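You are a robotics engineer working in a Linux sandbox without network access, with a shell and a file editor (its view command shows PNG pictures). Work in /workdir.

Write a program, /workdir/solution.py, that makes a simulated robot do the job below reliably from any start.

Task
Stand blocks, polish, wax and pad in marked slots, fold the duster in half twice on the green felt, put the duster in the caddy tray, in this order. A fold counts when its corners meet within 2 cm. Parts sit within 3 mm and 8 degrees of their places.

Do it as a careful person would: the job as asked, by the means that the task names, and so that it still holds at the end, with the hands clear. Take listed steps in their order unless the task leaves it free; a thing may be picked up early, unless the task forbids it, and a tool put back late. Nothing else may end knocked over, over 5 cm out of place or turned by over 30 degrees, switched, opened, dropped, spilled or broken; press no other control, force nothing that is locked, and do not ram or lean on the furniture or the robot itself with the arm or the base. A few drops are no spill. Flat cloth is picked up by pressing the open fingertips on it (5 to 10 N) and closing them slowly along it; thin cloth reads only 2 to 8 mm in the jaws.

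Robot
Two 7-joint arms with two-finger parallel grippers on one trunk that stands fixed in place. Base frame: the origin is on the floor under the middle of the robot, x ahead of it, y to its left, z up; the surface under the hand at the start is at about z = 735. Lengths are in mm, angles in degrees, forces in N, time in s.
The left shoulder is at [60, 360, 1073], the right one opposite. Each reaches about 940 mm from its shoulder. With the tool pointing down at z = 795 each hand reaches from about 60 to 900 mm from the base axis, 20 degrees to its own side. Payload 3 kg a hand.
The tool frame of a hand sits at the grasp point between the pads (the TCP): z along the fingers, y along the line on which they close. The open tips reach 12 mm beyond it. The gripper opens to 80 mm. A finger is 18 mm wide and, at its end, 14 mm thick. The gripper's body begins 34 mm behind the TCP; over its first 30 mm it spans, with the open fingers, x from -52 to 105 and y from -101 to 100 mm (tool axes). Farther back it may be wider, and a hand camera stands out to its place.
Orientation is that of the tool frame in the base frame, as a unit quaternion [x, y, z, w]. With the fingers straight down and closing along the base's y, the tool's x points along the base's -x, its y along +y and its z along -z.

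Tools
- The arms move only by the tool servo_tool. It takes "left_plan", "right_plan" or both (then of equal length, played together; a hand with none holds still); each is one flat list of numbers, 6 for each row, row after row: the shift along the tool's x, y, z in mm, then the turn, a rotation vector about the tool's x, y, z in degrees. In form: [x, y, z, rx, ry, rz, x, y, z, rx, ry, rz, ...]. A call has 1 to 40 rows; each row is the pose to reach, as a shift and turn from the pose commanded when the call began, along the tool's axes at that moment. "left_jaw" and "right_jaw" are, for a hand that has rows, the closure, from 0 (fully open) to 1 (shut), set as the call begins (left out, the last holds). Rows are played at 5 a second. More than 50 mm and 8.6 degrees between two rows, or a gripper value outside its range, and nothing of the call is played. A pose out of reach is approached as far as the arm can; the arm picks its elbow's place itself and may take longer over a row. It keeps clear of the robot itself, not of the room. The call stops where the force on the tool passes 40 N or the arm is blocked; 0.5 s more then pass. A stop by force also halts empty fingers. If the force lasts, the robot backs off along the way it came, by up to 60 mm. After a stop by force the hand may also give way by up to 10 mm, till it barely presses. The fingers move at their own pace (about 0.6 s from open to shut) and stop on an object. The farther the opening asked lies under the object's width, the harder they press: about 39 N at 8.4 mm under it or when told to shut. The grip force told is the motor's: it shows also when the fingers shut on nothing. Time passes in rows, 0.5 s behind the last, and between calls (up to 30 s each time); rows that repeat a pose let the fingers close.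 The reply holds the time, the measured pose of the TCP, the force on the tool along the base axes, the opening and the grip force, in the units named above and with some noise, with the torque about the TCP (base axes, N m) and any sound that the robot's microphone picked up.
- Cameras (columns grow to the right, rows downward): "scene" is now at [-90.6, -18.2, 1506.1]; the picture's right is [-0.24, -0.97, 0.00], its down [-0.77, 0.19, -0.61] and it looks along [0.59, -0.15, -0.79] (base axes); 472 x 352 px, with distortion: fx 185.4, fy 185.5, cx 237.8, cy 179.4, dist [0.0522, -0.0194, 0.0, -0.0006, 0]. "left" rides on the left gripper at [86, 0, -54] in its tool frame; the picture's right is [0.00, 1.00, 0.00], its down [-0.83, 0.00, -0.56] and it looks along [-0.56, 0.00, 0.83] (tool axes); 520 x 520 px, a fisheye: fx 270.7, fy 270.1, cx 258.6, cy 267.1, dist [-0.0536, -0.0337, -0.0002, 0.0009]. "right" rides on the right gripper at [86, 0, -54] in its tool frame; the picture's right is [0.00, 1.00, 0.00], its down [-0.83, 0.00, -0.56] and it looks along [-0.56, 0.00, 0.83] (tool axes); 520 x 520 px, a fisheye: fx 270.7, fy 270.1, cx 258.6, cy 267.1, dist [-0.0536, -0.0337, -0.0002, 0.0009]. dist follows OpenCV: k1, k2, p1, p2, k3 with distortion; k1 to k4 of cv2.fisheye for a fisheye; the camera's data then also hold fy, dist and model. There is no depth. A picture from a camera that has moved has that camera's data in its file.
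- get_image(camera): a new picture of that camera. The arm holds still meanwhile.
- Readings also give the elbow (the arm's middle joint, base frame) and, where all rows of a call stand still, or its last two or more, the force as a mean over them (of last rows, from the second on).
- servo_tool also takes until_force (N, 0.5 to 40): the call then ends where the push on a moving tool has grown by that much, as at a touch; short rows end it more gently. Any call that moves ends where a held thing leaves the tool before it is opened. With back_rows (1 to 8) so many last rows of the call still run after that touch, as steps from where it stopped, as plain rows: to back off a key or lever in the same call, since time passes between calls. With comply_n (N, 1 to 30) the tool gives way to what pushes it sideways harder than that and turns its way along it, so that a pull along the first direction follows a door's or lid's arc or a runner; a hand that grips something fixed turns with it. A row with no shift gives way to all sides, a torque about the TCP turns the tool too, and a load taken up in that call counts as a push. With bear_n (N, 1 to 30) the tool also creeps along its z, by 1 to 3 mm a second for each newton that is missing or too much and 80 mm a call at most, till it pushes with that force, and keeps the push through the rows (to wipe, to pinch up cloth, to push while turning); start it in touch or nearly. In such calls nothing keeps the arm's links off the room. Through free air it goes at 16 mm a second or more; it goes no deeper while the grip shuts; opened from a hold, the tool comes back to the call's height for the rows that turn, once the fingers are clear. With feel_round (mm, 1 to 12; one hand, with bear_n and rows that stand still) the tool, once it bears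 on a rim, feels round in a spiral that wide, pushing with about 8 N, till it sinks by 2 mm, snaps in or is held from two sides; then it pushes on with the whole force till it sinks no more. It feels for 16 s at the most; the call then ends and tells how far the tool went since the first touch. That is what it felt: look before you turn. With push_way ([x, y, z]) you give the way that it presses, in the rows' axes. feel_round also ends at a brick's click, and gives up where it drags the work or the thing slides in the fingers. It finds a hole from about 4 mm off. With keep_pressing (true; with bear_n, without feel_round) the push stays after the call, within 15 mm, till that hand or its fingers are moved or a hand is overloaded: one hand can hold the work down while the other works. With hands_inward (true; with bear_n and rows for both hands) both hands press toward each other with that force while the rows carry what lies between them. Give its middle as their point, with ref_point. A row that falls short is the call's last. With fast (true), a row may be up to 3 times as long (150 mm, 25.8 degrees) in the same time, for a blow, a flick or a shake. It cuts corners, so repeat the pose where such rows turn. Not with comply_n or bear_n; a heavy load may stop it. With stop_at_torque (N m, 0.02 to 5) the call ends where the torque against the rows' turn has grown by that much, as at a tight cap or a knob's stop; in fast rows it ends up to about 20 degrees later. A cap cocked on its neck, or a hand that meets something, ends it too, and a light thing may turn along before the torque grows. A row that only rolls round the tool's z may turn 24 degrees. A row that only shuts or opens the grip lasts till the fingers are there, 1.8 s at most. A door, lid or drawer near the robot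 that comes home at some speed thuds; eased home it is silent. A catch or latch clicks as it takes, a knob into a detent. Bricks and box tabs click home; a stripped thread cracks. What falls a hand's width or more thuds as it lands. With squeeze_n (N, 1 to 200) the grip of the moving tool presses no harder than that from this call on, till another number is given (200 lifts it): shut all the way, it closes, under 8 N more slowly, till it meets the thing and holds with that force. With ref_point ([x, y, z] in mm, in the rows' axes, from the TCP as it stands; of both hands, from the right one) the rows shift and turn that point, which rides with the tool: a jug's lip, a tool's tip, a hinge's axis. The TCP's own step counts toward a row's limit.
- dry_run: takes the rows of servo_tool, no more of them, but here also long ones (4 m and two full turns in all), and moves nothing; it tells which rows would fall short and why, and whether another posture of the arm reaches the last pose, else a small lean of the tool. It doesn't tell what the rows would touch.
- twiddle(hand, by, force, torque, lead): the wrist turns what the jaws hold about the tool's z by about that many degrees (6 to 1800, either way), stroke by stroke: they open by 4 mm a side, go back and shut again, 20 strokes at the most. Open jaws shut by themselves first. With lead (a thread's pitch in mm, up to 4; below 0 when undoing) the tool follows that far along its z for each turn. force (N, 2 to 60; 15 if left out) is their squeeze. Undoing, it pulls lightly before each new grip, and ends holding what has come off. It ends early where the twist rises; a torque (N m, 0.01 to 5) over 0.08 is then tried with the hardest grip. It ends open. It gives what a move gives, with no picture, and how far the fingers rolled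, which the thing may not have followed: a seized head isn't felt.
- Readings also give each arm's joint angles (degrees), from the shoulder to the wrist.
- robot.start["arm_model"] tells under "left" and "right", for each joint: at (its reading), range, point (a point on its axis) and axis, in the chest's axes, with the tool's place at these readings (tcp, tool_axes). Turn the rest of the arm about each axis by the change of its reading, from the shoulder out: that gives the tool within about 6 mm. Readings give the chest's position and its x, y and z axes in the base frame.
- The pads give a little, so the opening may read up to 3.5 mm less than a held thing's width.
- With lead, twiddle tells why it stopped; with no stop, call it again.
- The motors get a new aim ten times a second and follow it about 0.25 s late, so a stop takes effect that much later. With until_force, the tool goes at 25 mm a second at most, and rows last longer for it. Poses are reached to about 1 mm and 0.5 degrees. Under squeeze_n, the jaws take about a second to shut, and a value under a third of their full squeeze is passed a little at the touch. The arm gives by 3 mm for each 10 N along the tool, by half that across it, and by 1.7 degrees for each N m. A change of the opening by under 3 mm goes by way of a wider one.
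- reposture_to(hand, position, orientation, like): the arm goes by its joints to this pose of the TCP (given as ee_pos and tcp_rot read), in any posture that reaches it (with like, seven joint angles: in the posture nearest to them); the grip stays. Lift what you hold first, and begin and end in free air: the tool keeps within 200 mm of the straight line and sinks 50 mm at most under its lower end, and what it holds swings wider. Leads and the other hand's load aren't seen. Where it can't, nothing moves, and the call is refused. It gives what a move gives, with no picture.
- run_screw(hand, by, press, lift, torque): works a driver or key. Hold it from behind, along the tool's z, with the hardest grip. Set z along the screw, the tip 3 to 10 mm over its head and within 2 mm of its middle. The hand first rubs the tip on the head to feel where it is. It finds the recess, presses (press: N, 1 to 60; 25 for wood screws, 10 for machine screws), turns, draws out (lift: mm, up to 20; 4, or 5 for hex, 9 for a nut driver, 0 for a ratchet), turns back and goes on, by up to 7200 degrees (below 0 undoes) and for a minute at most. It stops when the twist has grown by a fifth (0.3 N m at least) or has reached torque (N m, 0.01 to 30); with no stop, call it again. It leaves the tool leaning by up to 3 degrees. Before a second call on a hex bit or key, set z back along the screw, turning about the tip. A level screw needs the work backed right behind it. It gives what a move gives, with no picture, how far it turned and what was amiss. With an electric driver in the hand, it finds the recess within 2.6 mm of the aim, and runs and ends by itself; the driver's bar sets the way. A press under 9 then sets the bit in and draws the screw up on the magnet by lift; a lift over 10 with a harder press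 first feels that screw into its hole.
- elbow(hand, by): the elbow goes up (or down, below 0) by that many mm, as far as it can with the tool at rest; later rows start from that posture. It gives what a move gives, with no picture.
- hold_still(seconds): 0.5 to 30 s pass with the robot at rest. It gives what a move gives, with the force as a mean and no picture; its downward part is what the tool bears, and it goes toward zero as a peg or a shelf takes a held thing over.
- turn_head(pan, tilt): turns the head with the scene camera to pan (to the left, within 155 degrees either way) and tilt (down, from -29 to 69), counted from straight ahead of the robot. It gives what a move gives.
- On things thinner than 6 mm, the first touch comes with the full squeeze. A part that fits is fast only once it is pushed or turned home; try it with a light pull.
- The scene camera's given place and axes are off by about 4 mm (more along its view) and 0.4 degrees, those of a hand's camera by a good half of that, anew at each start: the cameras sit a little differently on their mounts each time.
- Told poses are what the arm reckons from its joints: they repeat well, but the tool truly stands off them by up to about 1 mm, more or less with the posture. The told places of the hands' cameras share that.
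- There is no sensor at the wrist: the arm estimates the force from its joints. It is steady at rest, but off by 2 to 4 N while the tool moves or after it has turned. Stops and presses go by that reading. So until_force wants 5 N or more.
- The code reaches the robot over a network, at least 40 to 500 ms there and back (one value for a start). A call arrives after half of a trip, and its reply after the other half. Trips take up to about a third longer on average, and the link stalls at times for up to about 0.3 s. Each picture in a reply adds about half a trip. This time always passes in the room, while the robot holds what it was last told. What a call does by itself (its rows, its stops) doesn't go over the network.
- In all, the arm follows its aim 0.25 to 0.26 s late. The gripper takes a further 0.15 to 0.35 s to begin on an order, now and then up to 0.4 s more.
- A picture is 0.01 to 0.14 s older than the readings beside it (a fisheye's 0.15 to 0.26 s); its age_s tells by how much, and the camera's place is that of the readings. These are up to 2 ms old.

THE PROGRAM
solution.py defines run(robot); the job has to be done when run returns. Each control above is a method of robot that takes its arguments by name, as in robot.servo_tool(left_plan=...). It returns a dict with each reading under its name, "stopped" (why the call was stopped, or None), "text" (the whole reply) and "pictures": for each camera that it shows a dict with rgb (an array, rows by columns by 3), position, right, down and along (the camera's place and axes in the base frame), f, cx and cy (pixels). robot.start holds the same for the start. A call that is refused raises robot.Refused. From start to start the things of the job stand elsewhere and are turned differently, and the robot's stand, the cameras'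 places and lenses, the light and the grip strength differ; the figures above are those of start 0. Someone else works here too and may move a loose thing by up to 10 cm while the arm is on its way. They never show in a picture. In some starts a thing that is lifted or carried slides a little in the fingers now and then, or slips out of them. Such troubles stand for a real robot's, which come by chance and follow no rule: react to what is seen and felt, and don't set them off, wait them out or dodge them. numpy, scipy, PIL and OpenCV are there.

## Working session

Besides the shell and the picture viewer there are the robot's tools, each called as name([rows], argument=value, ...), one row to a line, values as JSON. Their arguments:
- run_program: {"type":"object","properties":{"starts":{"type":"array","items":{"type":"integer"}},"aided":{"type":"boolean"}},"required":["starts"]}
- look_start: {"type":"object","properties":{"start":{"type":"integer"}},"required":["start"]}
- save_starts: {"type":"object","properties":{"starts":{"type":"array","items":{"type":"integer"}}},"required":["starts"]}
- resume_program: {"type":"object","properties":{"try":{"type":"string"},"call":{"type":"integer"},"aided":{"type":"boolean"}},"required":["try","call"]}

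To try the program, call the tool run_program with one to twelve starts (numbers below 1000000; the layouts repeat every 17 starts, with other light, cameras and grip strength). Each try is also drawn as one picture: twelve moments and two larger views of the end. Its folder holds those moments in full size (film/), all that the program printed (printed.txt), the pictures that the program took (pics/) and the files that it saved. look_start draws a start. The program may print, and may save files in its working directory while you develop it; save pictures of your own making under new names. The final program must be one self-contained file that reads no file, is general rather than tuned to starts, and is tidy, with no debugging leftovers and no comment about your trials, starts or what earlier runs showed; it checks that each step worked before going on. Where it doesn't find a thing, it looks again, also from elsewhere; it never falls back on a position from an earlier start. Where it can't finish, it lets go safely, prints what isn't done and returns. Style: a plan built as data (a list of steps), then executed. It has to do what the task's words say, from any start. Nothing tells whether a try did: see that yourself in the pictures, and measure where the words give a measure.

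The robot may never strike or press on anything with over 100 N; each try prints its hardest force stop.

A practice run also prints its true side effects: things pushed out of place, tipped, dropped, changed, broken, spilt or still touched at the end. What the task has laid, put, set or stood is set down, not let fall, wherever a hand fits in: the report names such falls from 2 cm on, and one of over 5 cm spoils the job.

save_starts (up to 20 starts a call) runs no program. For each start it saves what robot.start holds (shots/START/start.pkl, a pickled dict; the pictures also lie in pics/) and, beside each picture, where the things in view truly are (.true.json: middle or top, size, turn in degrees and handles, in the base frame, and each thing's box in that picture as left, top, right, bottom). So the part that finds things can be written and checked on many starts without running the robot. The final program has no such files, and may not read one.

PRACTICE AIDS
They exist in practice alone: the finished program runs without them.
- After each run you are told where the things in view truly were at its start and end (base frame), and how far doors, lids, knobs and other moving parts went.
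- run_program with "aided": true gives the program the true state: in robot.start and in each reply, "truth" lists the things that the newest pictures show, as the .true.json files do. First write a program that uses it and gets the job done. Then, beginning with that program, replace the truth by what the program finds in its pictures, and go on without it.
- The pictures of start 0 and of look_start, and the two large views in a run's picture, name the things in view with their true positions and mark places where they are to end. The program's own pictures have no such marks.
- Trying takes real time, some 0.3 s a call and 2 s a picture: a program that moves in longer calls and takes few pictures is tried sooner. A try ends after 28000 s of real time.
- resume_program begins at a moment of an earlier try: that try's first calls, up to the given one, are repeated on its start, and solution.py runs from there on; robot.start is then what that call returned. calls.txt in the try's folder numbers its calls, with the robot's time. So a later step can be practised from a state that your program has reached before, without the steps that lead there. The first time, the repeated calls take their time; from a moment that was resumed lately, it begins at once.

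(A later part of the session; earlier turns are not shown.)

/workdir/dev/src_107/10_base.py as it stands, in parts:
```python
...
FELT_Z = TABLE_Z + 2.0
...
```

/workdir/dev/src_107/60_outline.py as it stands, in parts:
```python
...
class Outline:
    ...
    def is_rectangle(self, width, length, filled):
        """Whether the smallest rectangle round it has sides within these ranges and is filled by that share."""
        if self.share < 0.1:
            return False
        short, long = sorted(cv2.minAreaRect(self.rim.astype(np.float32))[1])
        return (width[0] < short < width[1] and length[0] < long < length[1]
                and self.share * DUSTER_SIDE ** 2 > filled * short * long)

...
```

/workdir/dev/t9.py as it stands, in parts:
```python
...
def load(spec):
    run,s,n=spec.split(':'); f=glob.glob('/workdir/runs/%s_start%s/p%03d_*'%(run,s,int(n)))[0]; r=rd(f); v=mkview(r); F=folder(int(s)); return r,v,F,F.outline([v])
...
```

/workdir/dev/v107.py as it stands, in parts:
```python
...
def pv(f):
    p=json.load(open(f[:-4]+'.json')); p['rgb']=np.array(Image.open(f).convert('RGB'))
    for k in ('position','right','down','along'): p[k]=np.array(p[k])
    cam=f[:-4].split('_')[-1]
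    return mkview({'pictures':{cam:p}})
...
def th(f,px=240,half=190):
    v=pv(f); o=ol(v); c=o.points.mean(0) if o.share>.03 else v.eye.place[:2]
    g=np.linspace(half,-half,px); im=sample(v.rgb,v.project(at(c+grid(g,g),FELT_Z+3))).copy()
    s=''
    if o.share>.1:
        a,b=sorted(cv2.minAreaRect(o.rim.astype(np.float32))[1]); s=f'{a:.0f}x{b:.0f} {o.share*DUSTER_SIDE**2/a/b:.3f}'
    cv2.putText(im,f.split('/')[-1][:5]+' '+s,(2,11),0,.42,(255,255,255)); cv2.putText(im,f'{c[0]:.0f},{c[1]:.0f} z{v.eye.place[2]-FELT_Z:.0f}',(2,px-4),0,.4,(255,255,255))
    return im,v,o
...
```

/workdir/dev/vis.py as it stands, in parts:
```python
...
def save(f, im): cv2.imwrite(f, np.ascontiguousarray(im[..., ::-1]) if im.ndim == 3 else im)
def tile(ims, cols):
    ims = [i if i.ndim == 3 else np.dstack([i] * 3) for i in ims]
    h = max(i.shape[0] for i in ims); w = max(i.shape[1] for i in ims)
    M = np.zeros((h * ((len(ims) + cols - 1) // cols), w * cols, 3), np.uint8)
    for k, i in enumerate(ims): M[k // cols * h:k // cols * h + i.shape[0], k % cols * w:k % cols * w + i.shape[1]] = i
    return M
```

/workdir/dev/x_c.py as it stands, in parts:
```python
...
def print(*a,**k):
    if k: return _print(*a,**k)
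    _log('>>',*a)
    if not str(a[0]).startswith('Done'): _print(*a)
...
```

View /tmp/v_107_start107.png

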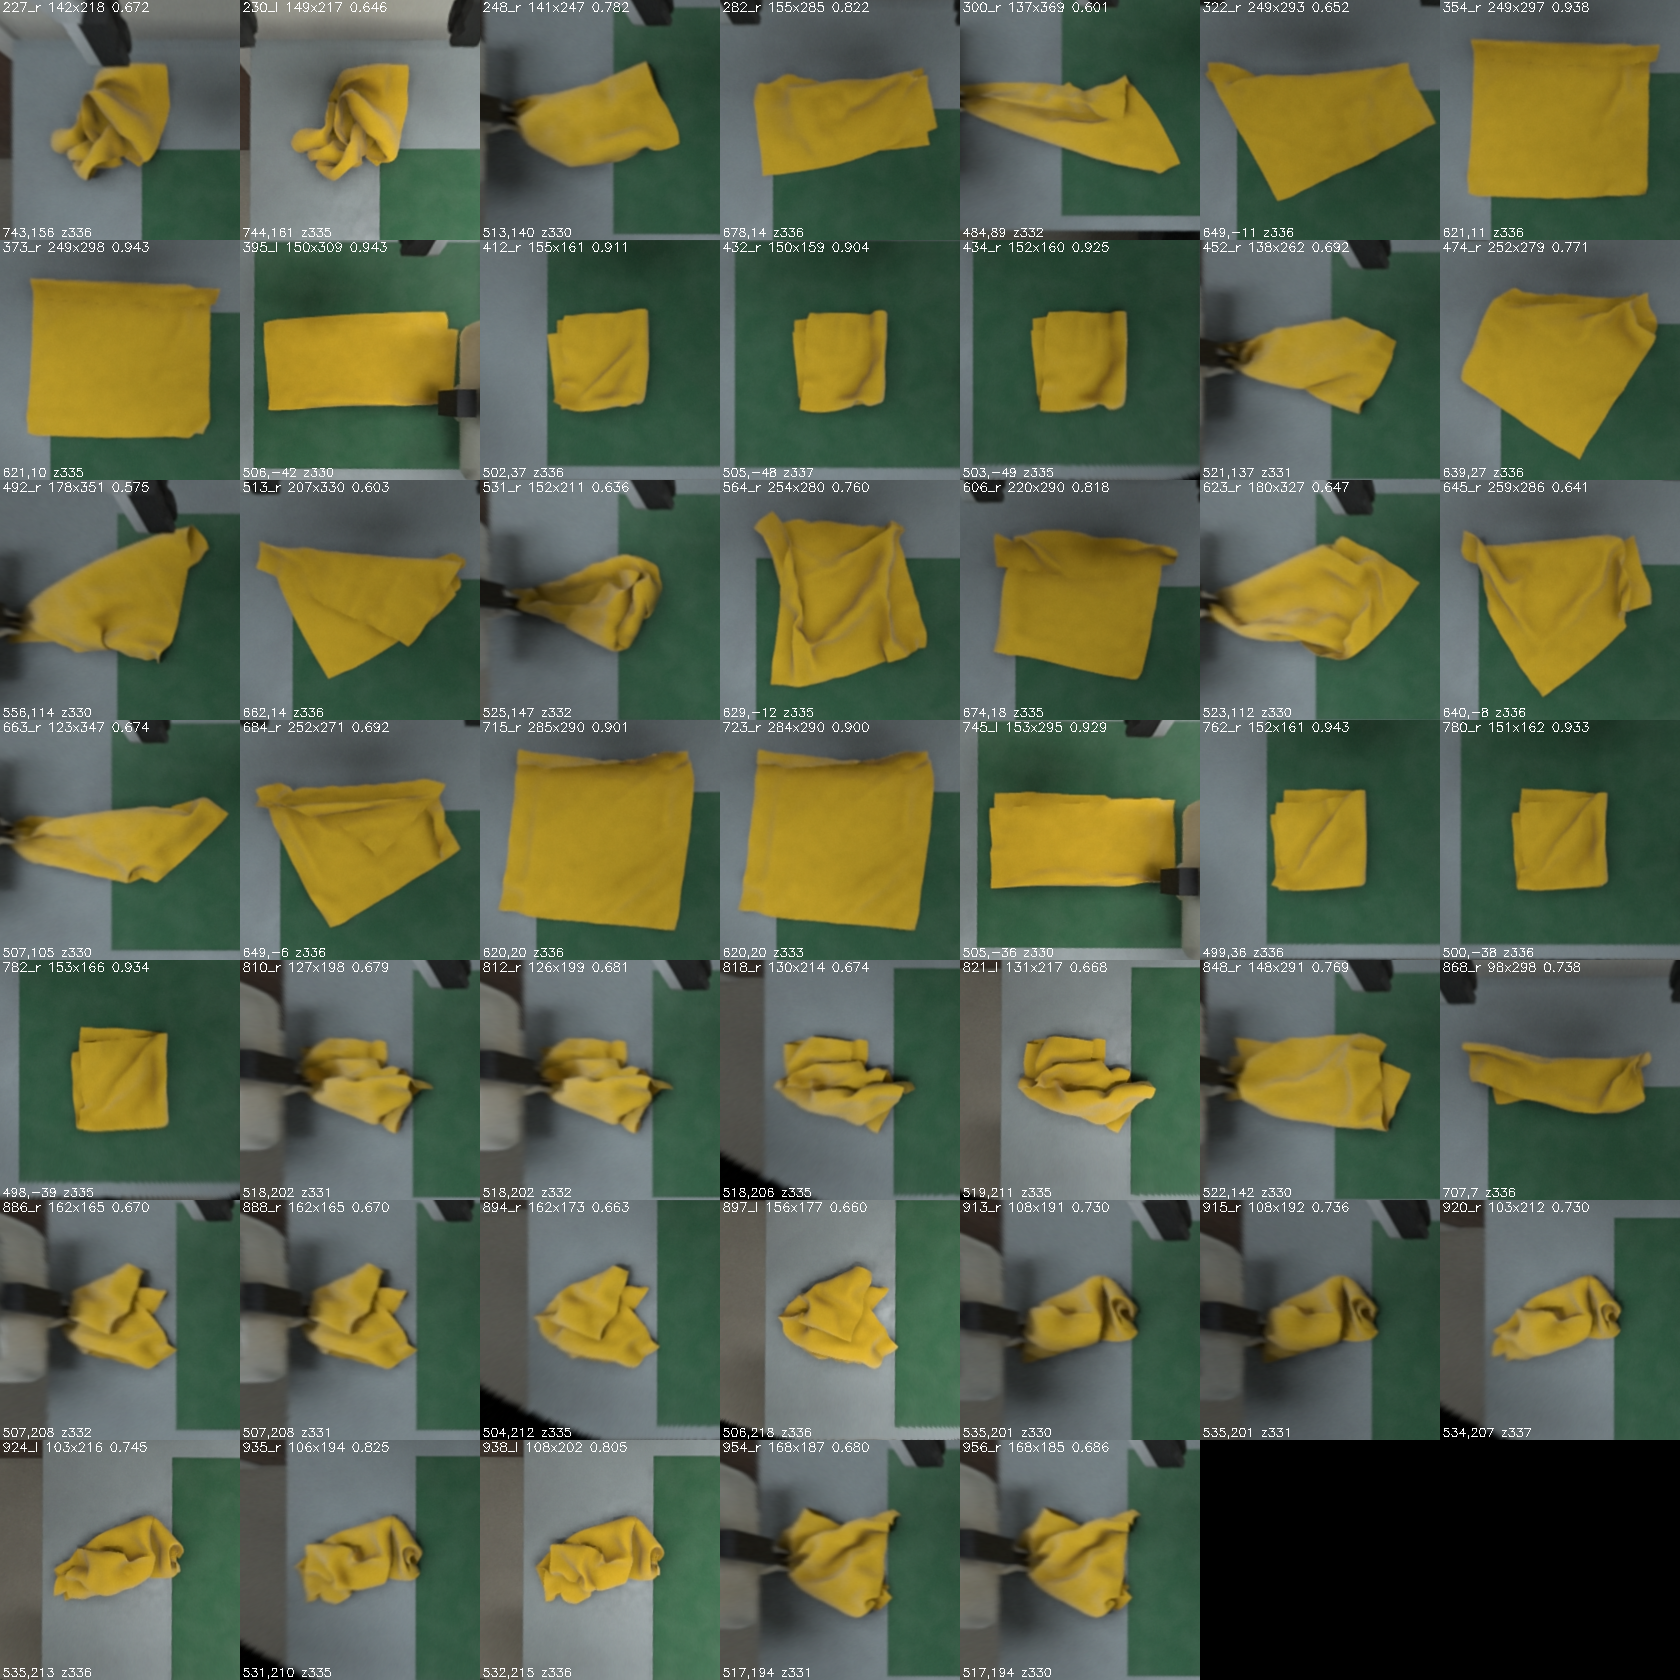

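View /tmp/v_107_start112.png

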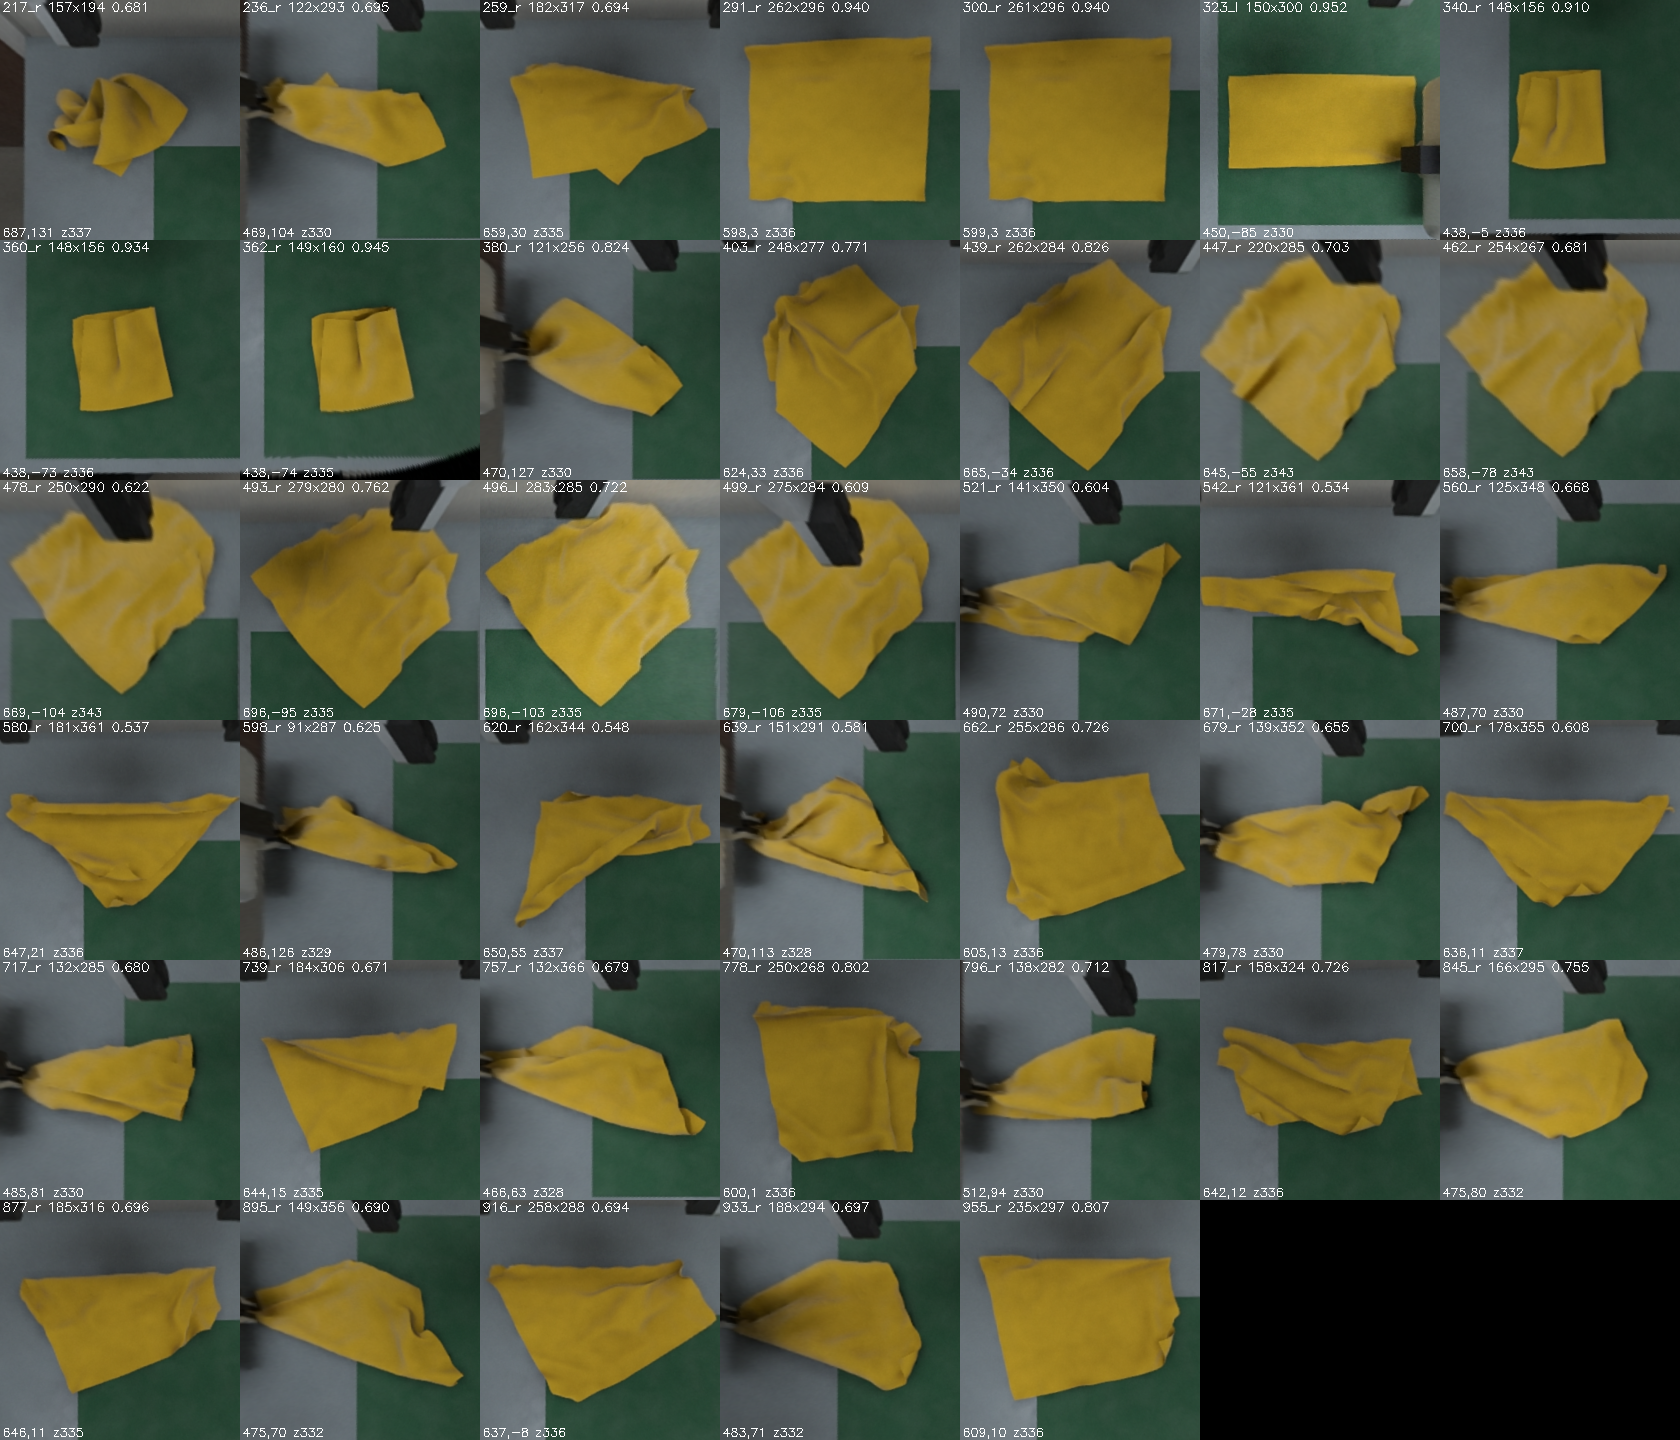

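View /tmp/v_107_start108.png

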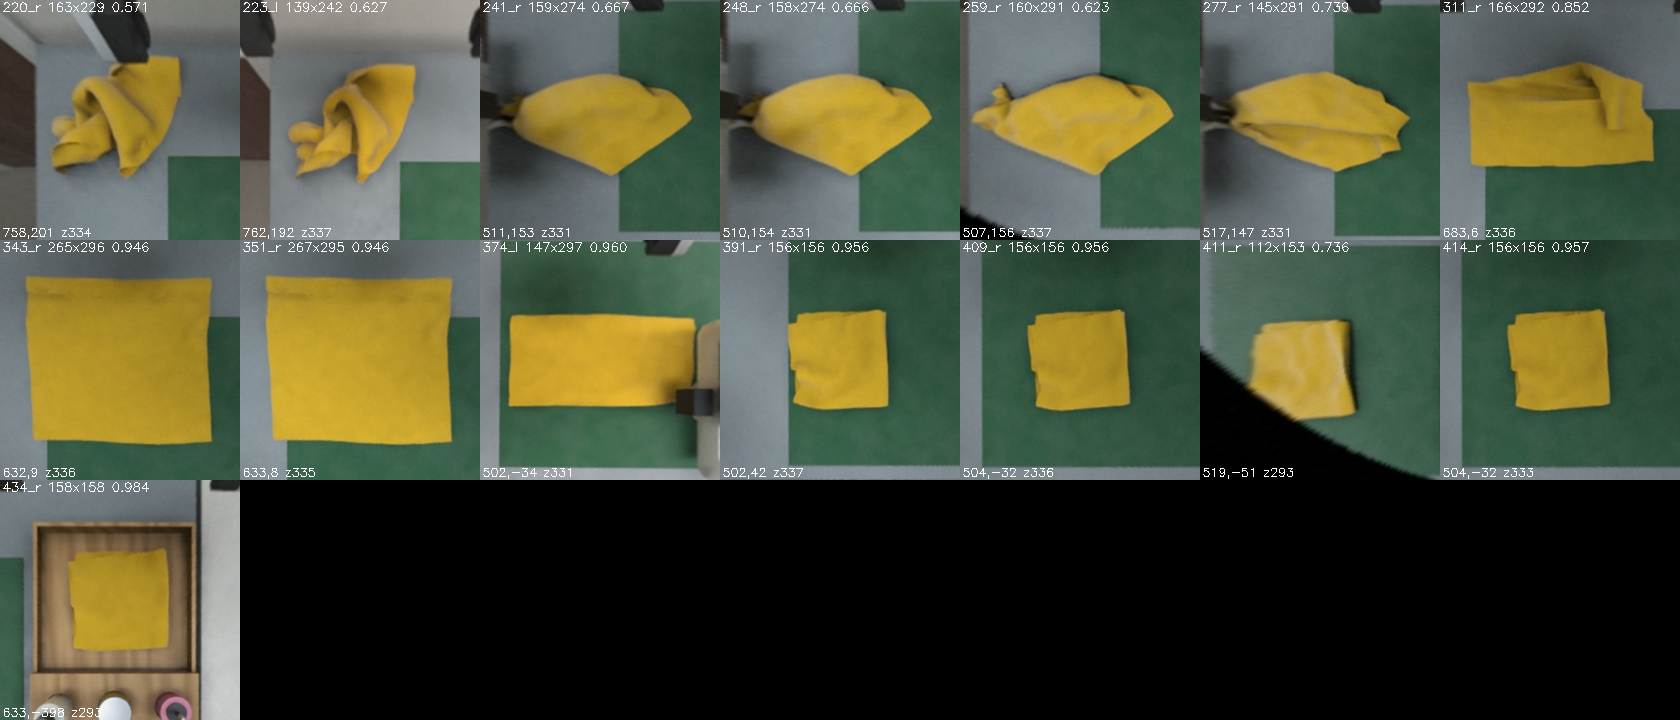

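```bash
cd /workdir/dev; cat > v107b.py <<'E'
from v107 import *
from multiprocessing import Pool
def one(s):
    fs=sorted(glob.glob(f'/workdir/runs/107_start{s}/pics/*t.png')); out=[]
    for i,f in enumerate(fs):
        if int(f.split('/')[-1][:3])<205 or 'left' not in f: continue
        p=json.load(open(f[:-4]+'.json'))
        if p['position'][2]-FELT_Z<300 or p['position'][1]>60+100: continue
        im,v,o=th(f,330,165)
        if not o.is_rectangle((130,165),(280,320),.88): continue
        cv2.putText(im,str(s),(2,30),0,.6,(255,255,255))
        out.append([im]+[th(g,330,110)[0] for g in fs[i+1:i+3]])
    return out
with Pool(8) as p: R=sum(p.map(one,range(106,116)),[])
print(len(R)); save('/tmp/f2.png',tile(sum(R,[]),6))
E
python3 v107b.py; nproc
```

```text
11
2
```

View /tmp/f2.png

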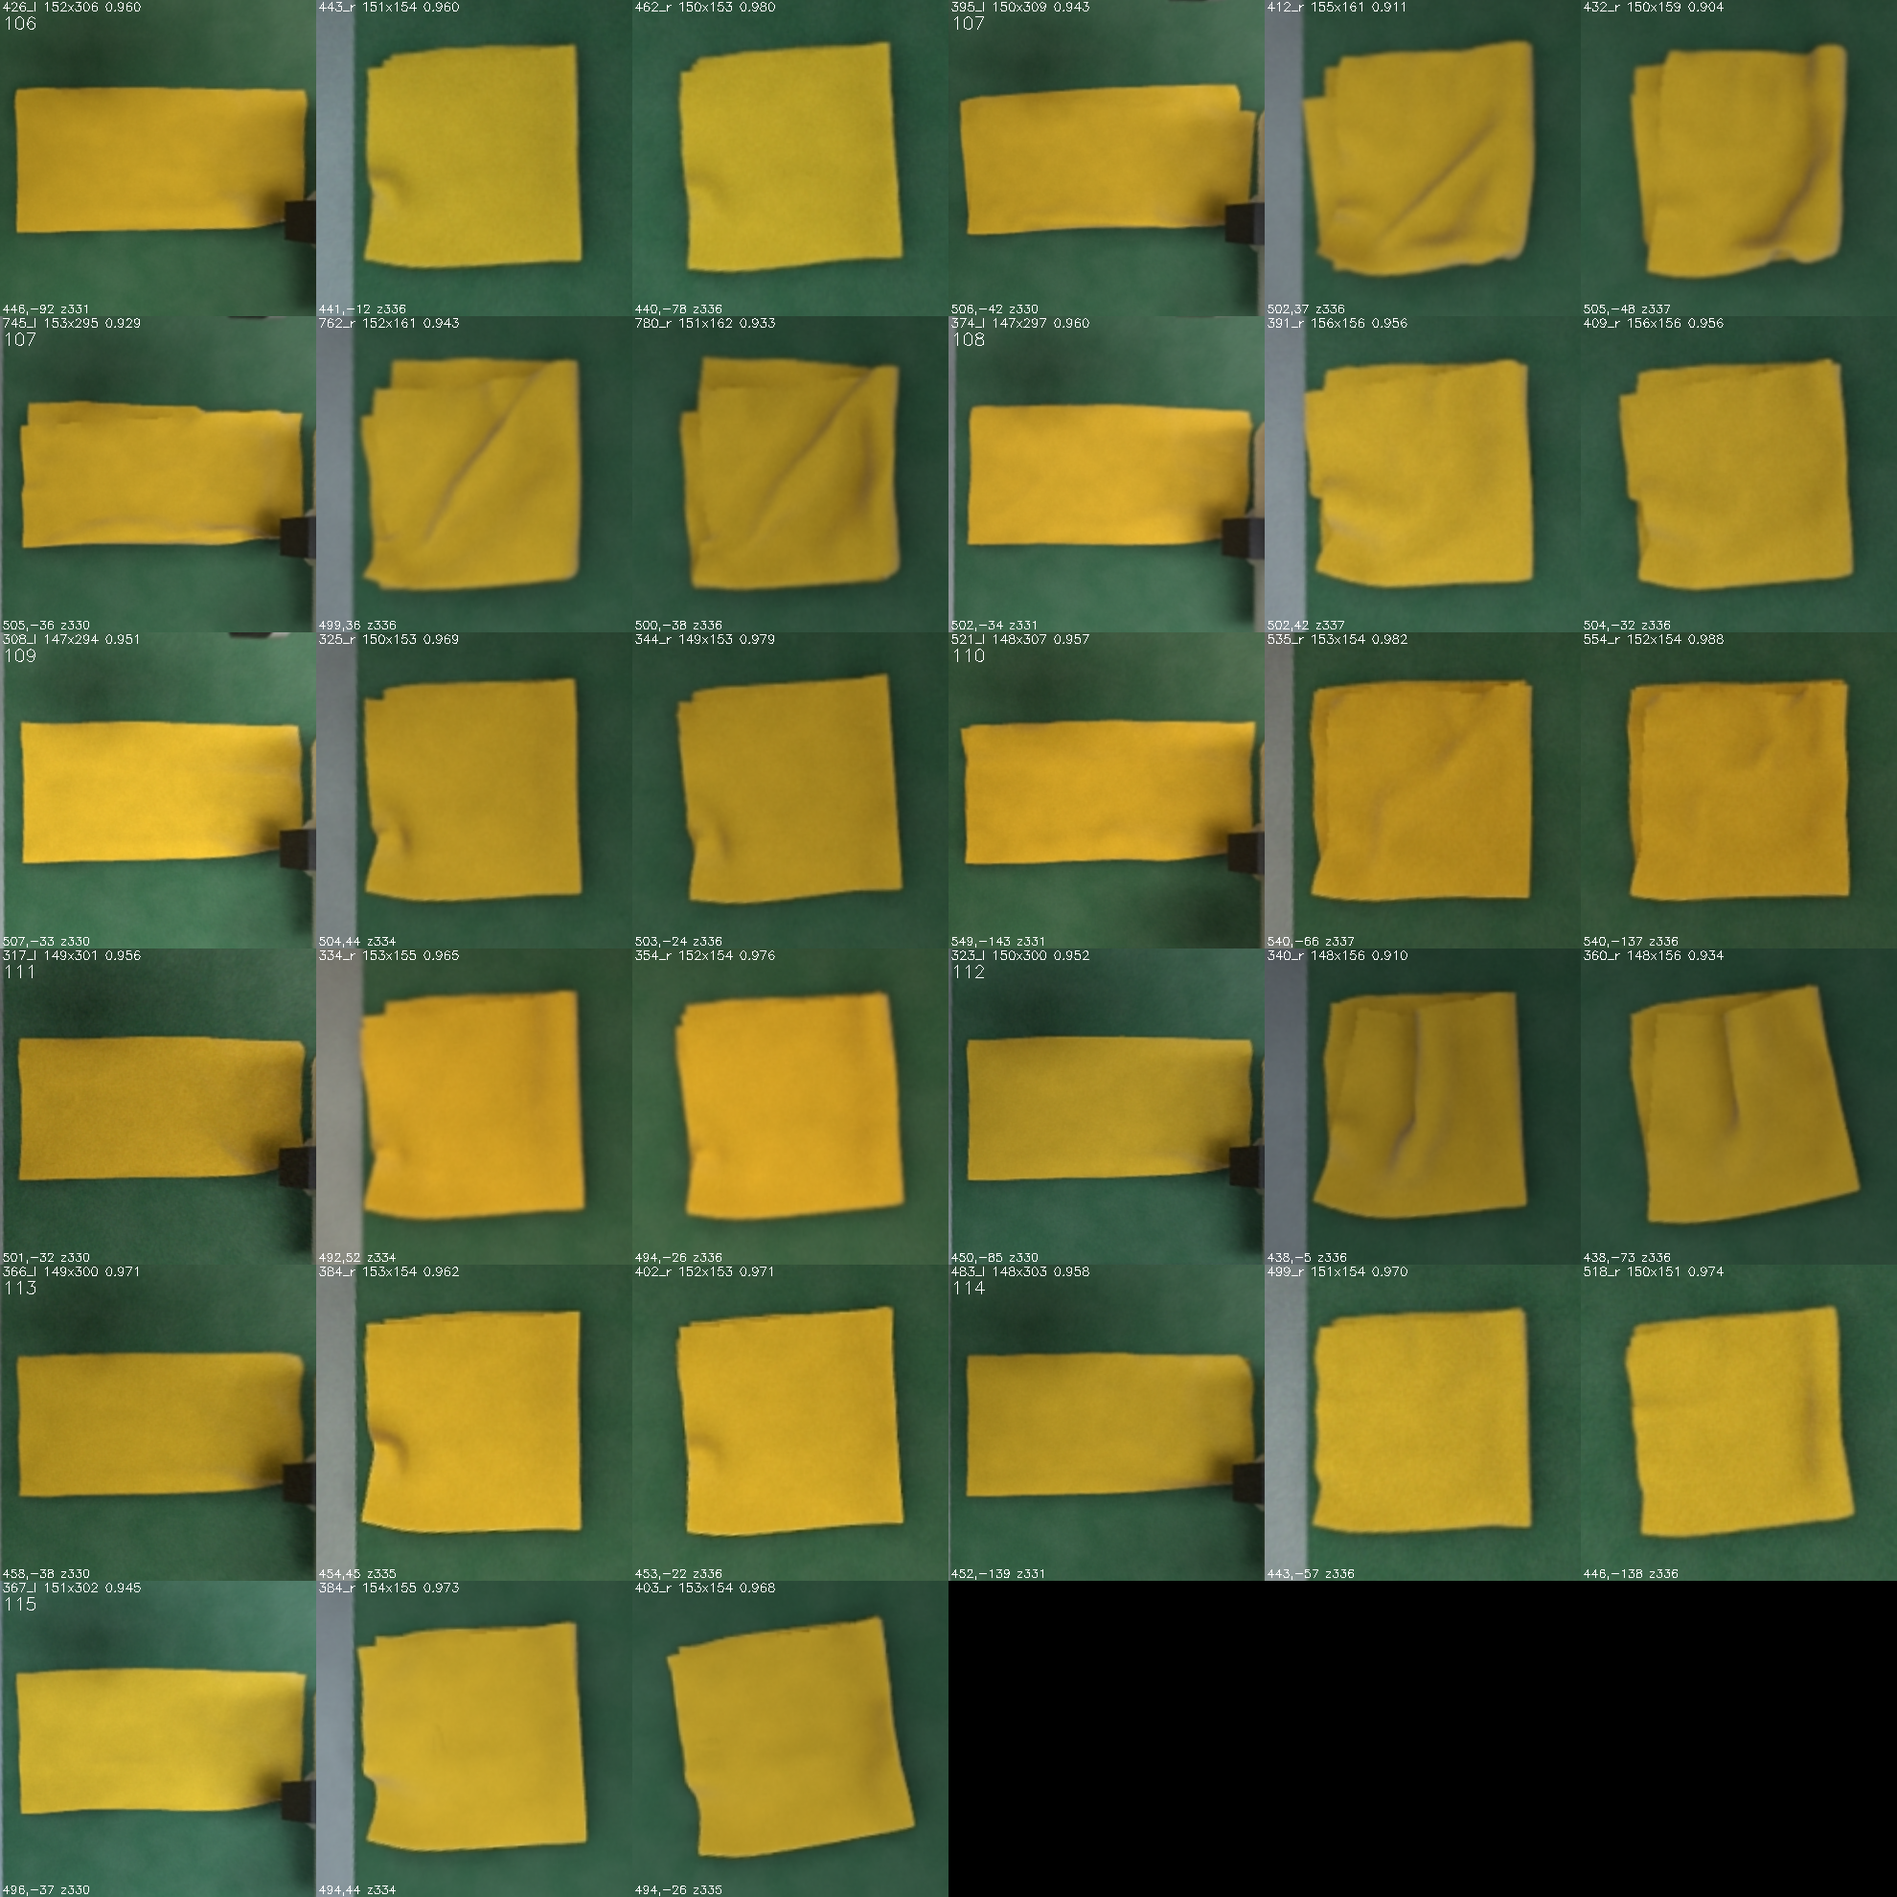

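```bash
cd /workdir; for s in 106 107 108 109 110 111 112 113 114 115; do d=runs/107_start$s; echo $s $(tail -1 $d/calls.txt) first $(stat -c %y $d/pics/004_*.png $d/pics/00[3-9]_*.png 2>/dev/null | head -1 | cut -c12-19) mid $(stat -c %y $(ls $d/pics/2[12]*.png | head -1) | cut -c12-19) last $(stat -c %y $(ls $d/pics/*.png | tail -1) | cut -c12-19) $(stat -c %y $d/printed.txt | cut -c12-19); done; ls -d dev/src_*; grep -n "def fold_twice" -A16 dev/src_104/65_duster.py | grep -n "interp\|linspace\|release\|tool_pose"; for d in dev/src_09* dev/src_10*; do echo $d; grep -h "np.linspace(0, 1[78]" $d/65_duster.py; done; cat dev/x_c.py dev/x_e.py | head -80
```

```text
106 437 761.8 s servo_tool first 00:00:00 mid 00:00:00 last 00:00:00 17:14:15
107 891 2196.2 s servo_tool first 00:00:00 mid 00:00:00 last 00:00:00 18:10:33
108 386 748.3 s servo_tool first 00:00:00 mid 00:00:00 last 00:00:00 17:16:03
109 324 699.9 s servo_tool first 00:00:00 mid 00:00:00 last 00:00:00 17:13:25
110 524 1113.6 s servo_tool first 00:00:00 mid 00:00:00 last 00:00:00 17:29:16
111 334 626.7 s servo_tool first 00:00:00 mid 00:00:00 last 00:00:00 17:12:20
112 918 1935.3 s servo_tool first 00:00:00 mid 00:00:00 last 00:00:00 18:00:44
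113 379 746.6 s servo_tool first 00:00:00 mid 00:00:00 last 00:00:00 17:14:37
114 489 1042.3 s servo_tool first 00:00:00 mid 00:00:00 last 00:00:00 17:28:04
115 379 778.7 s servo_tool first 00:00:00 mid 00:00:00 last 00:00:00 17:14:29
dev/src_096
dev/src_097
dev/src_100
dev/src_104
dev/src_107
7:255-            height = np.interp(angle, (0, 8, 25, 60, 110, 158, 178), (0, 30, 60, 60, 30, 22, 4))
8:256-            radius = np.sqrt(length ** 2 - height ** 2) + np.interp(angle, (0, 30, 135, 178), (0, -6, -6, 8))
9:257-            return tool_pose(at(pivot + radius * way(angle - 90), FELT_Z + 19 + height), 90 + 0.8 * angle)
12:260-        if self.arms.follow({"right": [tool(angle) for angle in np.linspace(0, 178, 25)[1:]]}):
14:262-        self.hands.release(["right"], 35 * way(180))
dev/src_096
        if self.arms.follow({"right": [tool(angle) for angle in np.linspace(0, 178, 25)[1:]]}):
dev/src_097
        if self.arms.follow({"right": [tool(angle) for angle in np.linspace(0, 178, 25)[1:]]}):
dev/src_100
        if self.arms.follow({"right": [tool(angle) for angle in np.linspace(0, 178, 25)[1:]]}):
dev/src_104
        if self.arms.follow({"right": [tool(angle) for angle in np.linspace(0, 178, 25)[1:]]}):
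dev/src_107
        if self.arms.follow({"right": [tool(angle) for angle in np.linspace(0, 178, 25)[1:]]}):
# cloth tracing and experiment helpers
def D(): return _S['truth']['duster']
def OC(): return np.array(D()['own_corners'],float)
def dl(tag):
    if 'duster' not in _S['truth']: return _log(tag)
    d=D(); c=OC(); _log(tag,'open',d['lies_open'],'top',d['top_z'],str(c.astype(int).tolist()).replace(' ',''),' '.join('%d%d:%d'%(j,i,norm(c[i]-c[j])) for i in range(4) for j in range(i)))
def F(arms,h): return np.array(arms.readings[h+'_contact_force'])
def jaws(arms,hs=HANDS): return [(arms.opening(h),arms.readings[h+'_grip_force']) for h in hs]
def setup(robot,felt=(514,-106),err=(3.552, 0.589, -1.928, -0.099, 0.0, 0.281)):
    arms=Arms(robot); b=Bench(arms); _S['arms']=arms
    b.felt=Pose(at(felt,FELT_Z),np.eye(3)); b.caddy=Pose(at(np.add(felt,(28,-330)),Caddy.TOP_Z),np.eye(3))
    b.slots=dict(zip([p.name for p in PARTS],Caddy.SLOTS+[h for h,_ in Caddy.HOLES])); b.poses={p:b.seat(p) for p in PARTS}
    arms.mount_error["right"]=np.array(err)
    return arms,b,Folder(arms,b)
_flook=Folder.outline
def overview(self,*a,**k):
    o=_flook(self,*a,**k); dl('look %.2f'%o.share)
    if o.share>.1:
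        t=np.array([c.tip for c in o.quad(180)])
        _log('  ',' '.join('(%d,%d)a%d/%.1f'%(*c.tip,c.angle,c.likeness) for c in o.corners),'sides',norm(t-np.roll(t,-1,0)).round(),[(a.tip.astype(int),b.tip.astype(int)) for a,b in o.near_sides()],'FLAT' if o.is_flat else '')
    return o
Folder.outline=overview
def _t2(cls,name,after):
    f=getattr(cls,name)
    def g(self,*a,**k):
        r=f(self,*a,**k); _log(name,_fmt(r),after(self,*a)); return r
    setattr(cls,name,g)
_t2(ClothHands,'shut',lambda s,t,*a:(jaws(s.arms,t),[s.arms.pose(h).place.round() for h in t]))
_t2(ClothHands,'tauten',lambda s,*a:jaws(s.arms))
_t2(Folder,'hang_up',lambda s,*a:'span %d'%s.hands.span()[1])
_t2(ClothHands,'lay',lambda s,*a:jaws(s.arms))
_t2(Bench,'measure_caddy',lambda s:('ERR',s.felt.place[:2].round().tolist(),s.arms.mount_error['right'].round(3).tolist()))
_print=print
def print(*a,**k):
    if k: return _print(*a,**k)
    _log('>>',*a)
    if not str(a[0]).startswith('Done'): _print(*a)
def _see(f,t):
    if _S.get('see'): f.arms.look(_S['see']); dl(t); _log('    ',jaws(f.arms),[float(f.arms.pose(h).place[2]) for h in HANDS])
_t2(ClothHands,'reach',lambda s,t,*a:[F(s.arms,h) for h in t])
_look0=Folder.look
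def _guard(self,*a):
    late=self.arms.readings['time']-_S.setdefault('t0',self.arms.readings['time'])>_S.get('limit',800); o=_look0(self,*a)
    if late and _sys._getframe(1).f_code.co_name=='spread' and not o.is_flat: raise TimeoutError('cloth time limit')
    return o
Folder.look=_guard

def _watch(name):
    f=getattr(Folder,name)
    def g(self,*a,**k):
        _S['see']='right'
        try: return f(self,*a,**k)
        finally: _S['see']=None
    setattr(Folder,name,g)
_watch('put_away')
def _after(name):
    f=getattr(ClothHands,name)
    def g(self,*a,**k):
        r=f(self,*a,**k)
        if _S.get('see'):
            _S['see']='right' if self.arms.pose('right').place[2]<950 else 'left'; _see(self,'after '+name)
        return r
    setattr(ClothHands,name,g)
for _n in ('shut',): _after(_n)
_t2(ClothHands,'carry_along',lambda s,*a:'')
_S['limit']=300
_t2(Folder,'bring_out_edge',lambda s,*a:'')
_t2(ClothHands,'bend_back',lambda s,h,t,*a:(h,t.round()))
_cut=Outline.cut_across
def _cut2(s,*c):
    e=_cut(s,*c); _log('cut',e.mean(0).round(),norm(e[1]-e[0]).round()); return e
Outline.cut_across=_cut2
_S['limit']=380
def run(robot):
    arms,b,f=setup(robot,(514,-156),ERR); hands=f.hands
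    mv,gr=Arms.move,Arms.grip
    def spy(fn):
        def g(s,*a,**k):
            r=fn(s,*a,**k)
            if _sys._getframe(1).f_code.co_name=='bend_back': s.look('left'); dl('bb')
```

```bash
cd /workdir; grep -n "def follow" -A32 dev/src/*.py | cut -d- -f3- | head -50
```

```text
dev/src/40_arms.py:117:    def follow(self, paths, opening=None, **options):
        """Plays a list of poses for each given hand, all in the same time. Gives why it stopped early, or None."""
        paths = {hand: line(self.pose(hand), path[0], 48.0, 8.4) + path[1:] for hand, path in paths.items()}
        count = max(map(len, paths.values()))
        paths = {hand: self.spread([self.pose(hand), *path], count) for hand, path in paths.items()}
        for first in range(0, count, self.ROWS):
            order = dict(options)
            for hand, path in paths.items():
                order[f"{hand}_plan"] = self.rows(*path[first:first + 1 + self.ROWS])
                if opening is not None:
                    order[f"{hand}_jaw"] = float(np.clip(1 - opening / FULLY_OPEN, 0.0, 1.0))
            stopped = self.servo(**order)
            if stopped:
                return stopped
        return None

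    @staticmethod
    def rows(start, *path):
        return [float(n) for row in map(start.inverse.__matmul__, path) for n in (*row.place, *turn_vector(row.axes))]

    def can_reach(self, hand, goal):
        path = self.spread([self.pose(hand), *swing(hand, self.pose(hand), goal)], 12)
        return "every row is in reach" in self.robot.dry_run(**{f"{hand}_plan": self.rows(*path)})["text"]

    @staticmethod
    def spread(path, count):
        """The same path in count steps."""
        marks = np.linspace(0, len(path) - 1, count + 1)[:-1]
        return [path[int(mark)].towards(path[int(mark) + 1], mark % 1) for mark in marks] + path[-1:]

    def move(self, goals, step=40.0, opening=None, **options):
        """Moves each given hand straight to its goal and lets it come to rest."""
        paths = {hand: swing(hand, self.pose(hand), goal, step) for hand, goal in goals.items()}
```

```bash
cd /workdir; ls runs/107_start112 runs/107_start112/film; grep -v "servo_tool$\|get_image$" runs/107_start112/calls.txt | head -40; ls runs/107_start112/pics | grep "^4.*png" | tr '\n' ' '; cd dev; cat > v112.py <<'E'
from v107 import *
fs=[f for f in sorted(glob.glob('/workdir/runs/107_start112/pics/4*t.png'))]
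ims=[]
for f in fs:
    p=json.load(open(f[:-4]+'.json')); im=cv2.resize(np.array(Image.open(f).convert('RGB')),(330,330),interpolation=cv2.INTER_AREA)
    cv2.putText(im,f.split('/')[-1][:5]+' '+str(np.round(p['position']).astype(int)),(2,14),0,.5,(255,0,255)); ims.append(im)
save('/tmp/v112.png',tile(ims,6))
E
python3 v112.py; sed -n 385,440p ../runs/107_start112/calls.txt | tr '\n' ';'; grep -n "def view_from" -A26 src/*.py | cut -d- -f3-
```

```text
runs/107_start112:
calls.txt
film
film.png
pics
printed.txt
solution.py

runs/107_start112/film:
00_0s.png
01_56s.png
02_109s.png
03_177s.png
04_285s.png
05_451s.png
06_691s.png
07_854s.png
08_1056s.png
09_1298s.png
10_1598s.png
11_1935s.png
54 105.0 s reposture_to
78 148.6 s dry_run
142 261.3 s reposture_to
294 565.9 s reposture_to
354 683.2 s reposture_to
393 763.3 s reposture_to
396 771.3 s reposture_to
408 793.2 s reposture_to
411 801.2 s reposture_to
423 823.3 s reposture_to
426 831.3 s reposture_to
439 858.7 s reposture_to
565 1144.5 s reposture_to
601 1230.1 s reposture_to
676 1409.5 s reposture_to
752 1583.2 s reposture_to
814 1714.8 s reposture_to
886 1880.7 s reposture_to
403_right.png 406_right.png 416_right.png 427_right.png 430_left.png 439_right.png 447_right.png 462_right.png 478_right.png 481_left.png 493_right.png 496_left.png 499_right.png 385 744.5 s servo_tool;386 746.8 s servo_tool;387 747.8 s servo_tool;388 750.4 s servo_tool;389 755.3 s servo_tool;390 755.4 s get_image;391 759.3 s servo_tool;392 760.4 s servo_tool;393 763.3 s reposture_to;394 766.9 s servo_tool;395 768.4 s servo_tool;396 771.3 s reposture_to;397 771.4 s get_image;398 774.1 s servo_tool;399 776.4 s servo_tool;400 779.2 s servo_tool;401 780.7 s servo_tool;402 782.2 s servo_tool;403 783.4 s servo_tool;404 784.7 s servo_tool;405 786.1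 s servo_tool;406 788.8 s servo_tool;407 790.4 s servo_tool;408 793.2 s reposture_to;409 796.8 s servo_tool;410 798.3 s servo_tool;411 801.2 s reposture_to;412 801.4 s get_image;413 804.1 s servo_tool;414 806.4 s servo_tool;415 809.3 s servo_tool;416 810.8 s servo_tool;417 812.6 s servo_tool;418 814.2 s servo_tool;419 815.6 s servo_tool;420 817.0 s servo_tool;421 819.1 s servo_tool;422 820.7 s servo_tool;423 823.3 s reposture_to;424 826.9 s servo_tool;425 828.4 s servo_tool;426 831.3 s reposture_to;427 831.3 s get_image;428 833.2 s servo_tool;429 836.3 s servo_tool;430 836.4 s get_image;431 841.2 s servo_tool;432 843.6 s servo_tool;433 845.2 s servo_tool;434 846.3 s servo_tool;435 847.9 s servo_tool;436 850.2 s servo_tool;437 851.2 s servo_tool;438 854.2 s servo_tool;439 858.7 s reposture_to;440 863.7 s servo_tool;src/50_bench.py:90:    def view_from(self, hand, frame, eye, yaw=0.0, pitch=15.0):
        """A picture from a place given in a frame on the table."""
        self.arms.travel({hand: frame @ camera_pose(eye, yaw, pitch)}, FULLY_OPEN)
        return self.arms.look(hand)

    def ground(self, points):
        """The points, brought to the height of what lies under them: table, felt, caddy or tray."""
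        on_felt, on_caddy = (frame.inverse(at(points, 0.0))[..., :2] for frame in (self.felt, self.caddy))
        return at(points, np.select(
            [(abs(on_caddy - Caddy.TRAY[:2]) < Caddy.TRAY_SIZE / 2).all(-1), (abs(on_caddy) < Caddy.SIZE / 2).all(-1),
             (abs(on_felt) < FELT_SIDE / 2).all(-1)], [Caddy.TOP_Z + Caddy.TRAY[2], Caddy.TOP_Z, FELT_Z], TABLE_Z))

    def spots(self, middle, half_x, half_y):
        return self.ground(middle[:2] + grid(np.arange(-half_x, half_x, 4), np.arange(-half_y, half_y, 4)))

    def seat(self, part):
        """The pose of the part when it stands in its slot."""
        return self.caddy @ Pose(at(self.slots[part.name], -Caddy.SLOT_DEPTH), np.eye(3))

    def is_seated(self, part):
        pose = self.poses.get(part)
        return bool(pose) and pose.tilt < 6 and norm(pose.place - self.seat(part).place) < 5.0

    def clouds(self, but=None):
        return {part: pose(part.skin) for part, pose in self.poses.items() if part is not but}

    def others(self, part=None):
```

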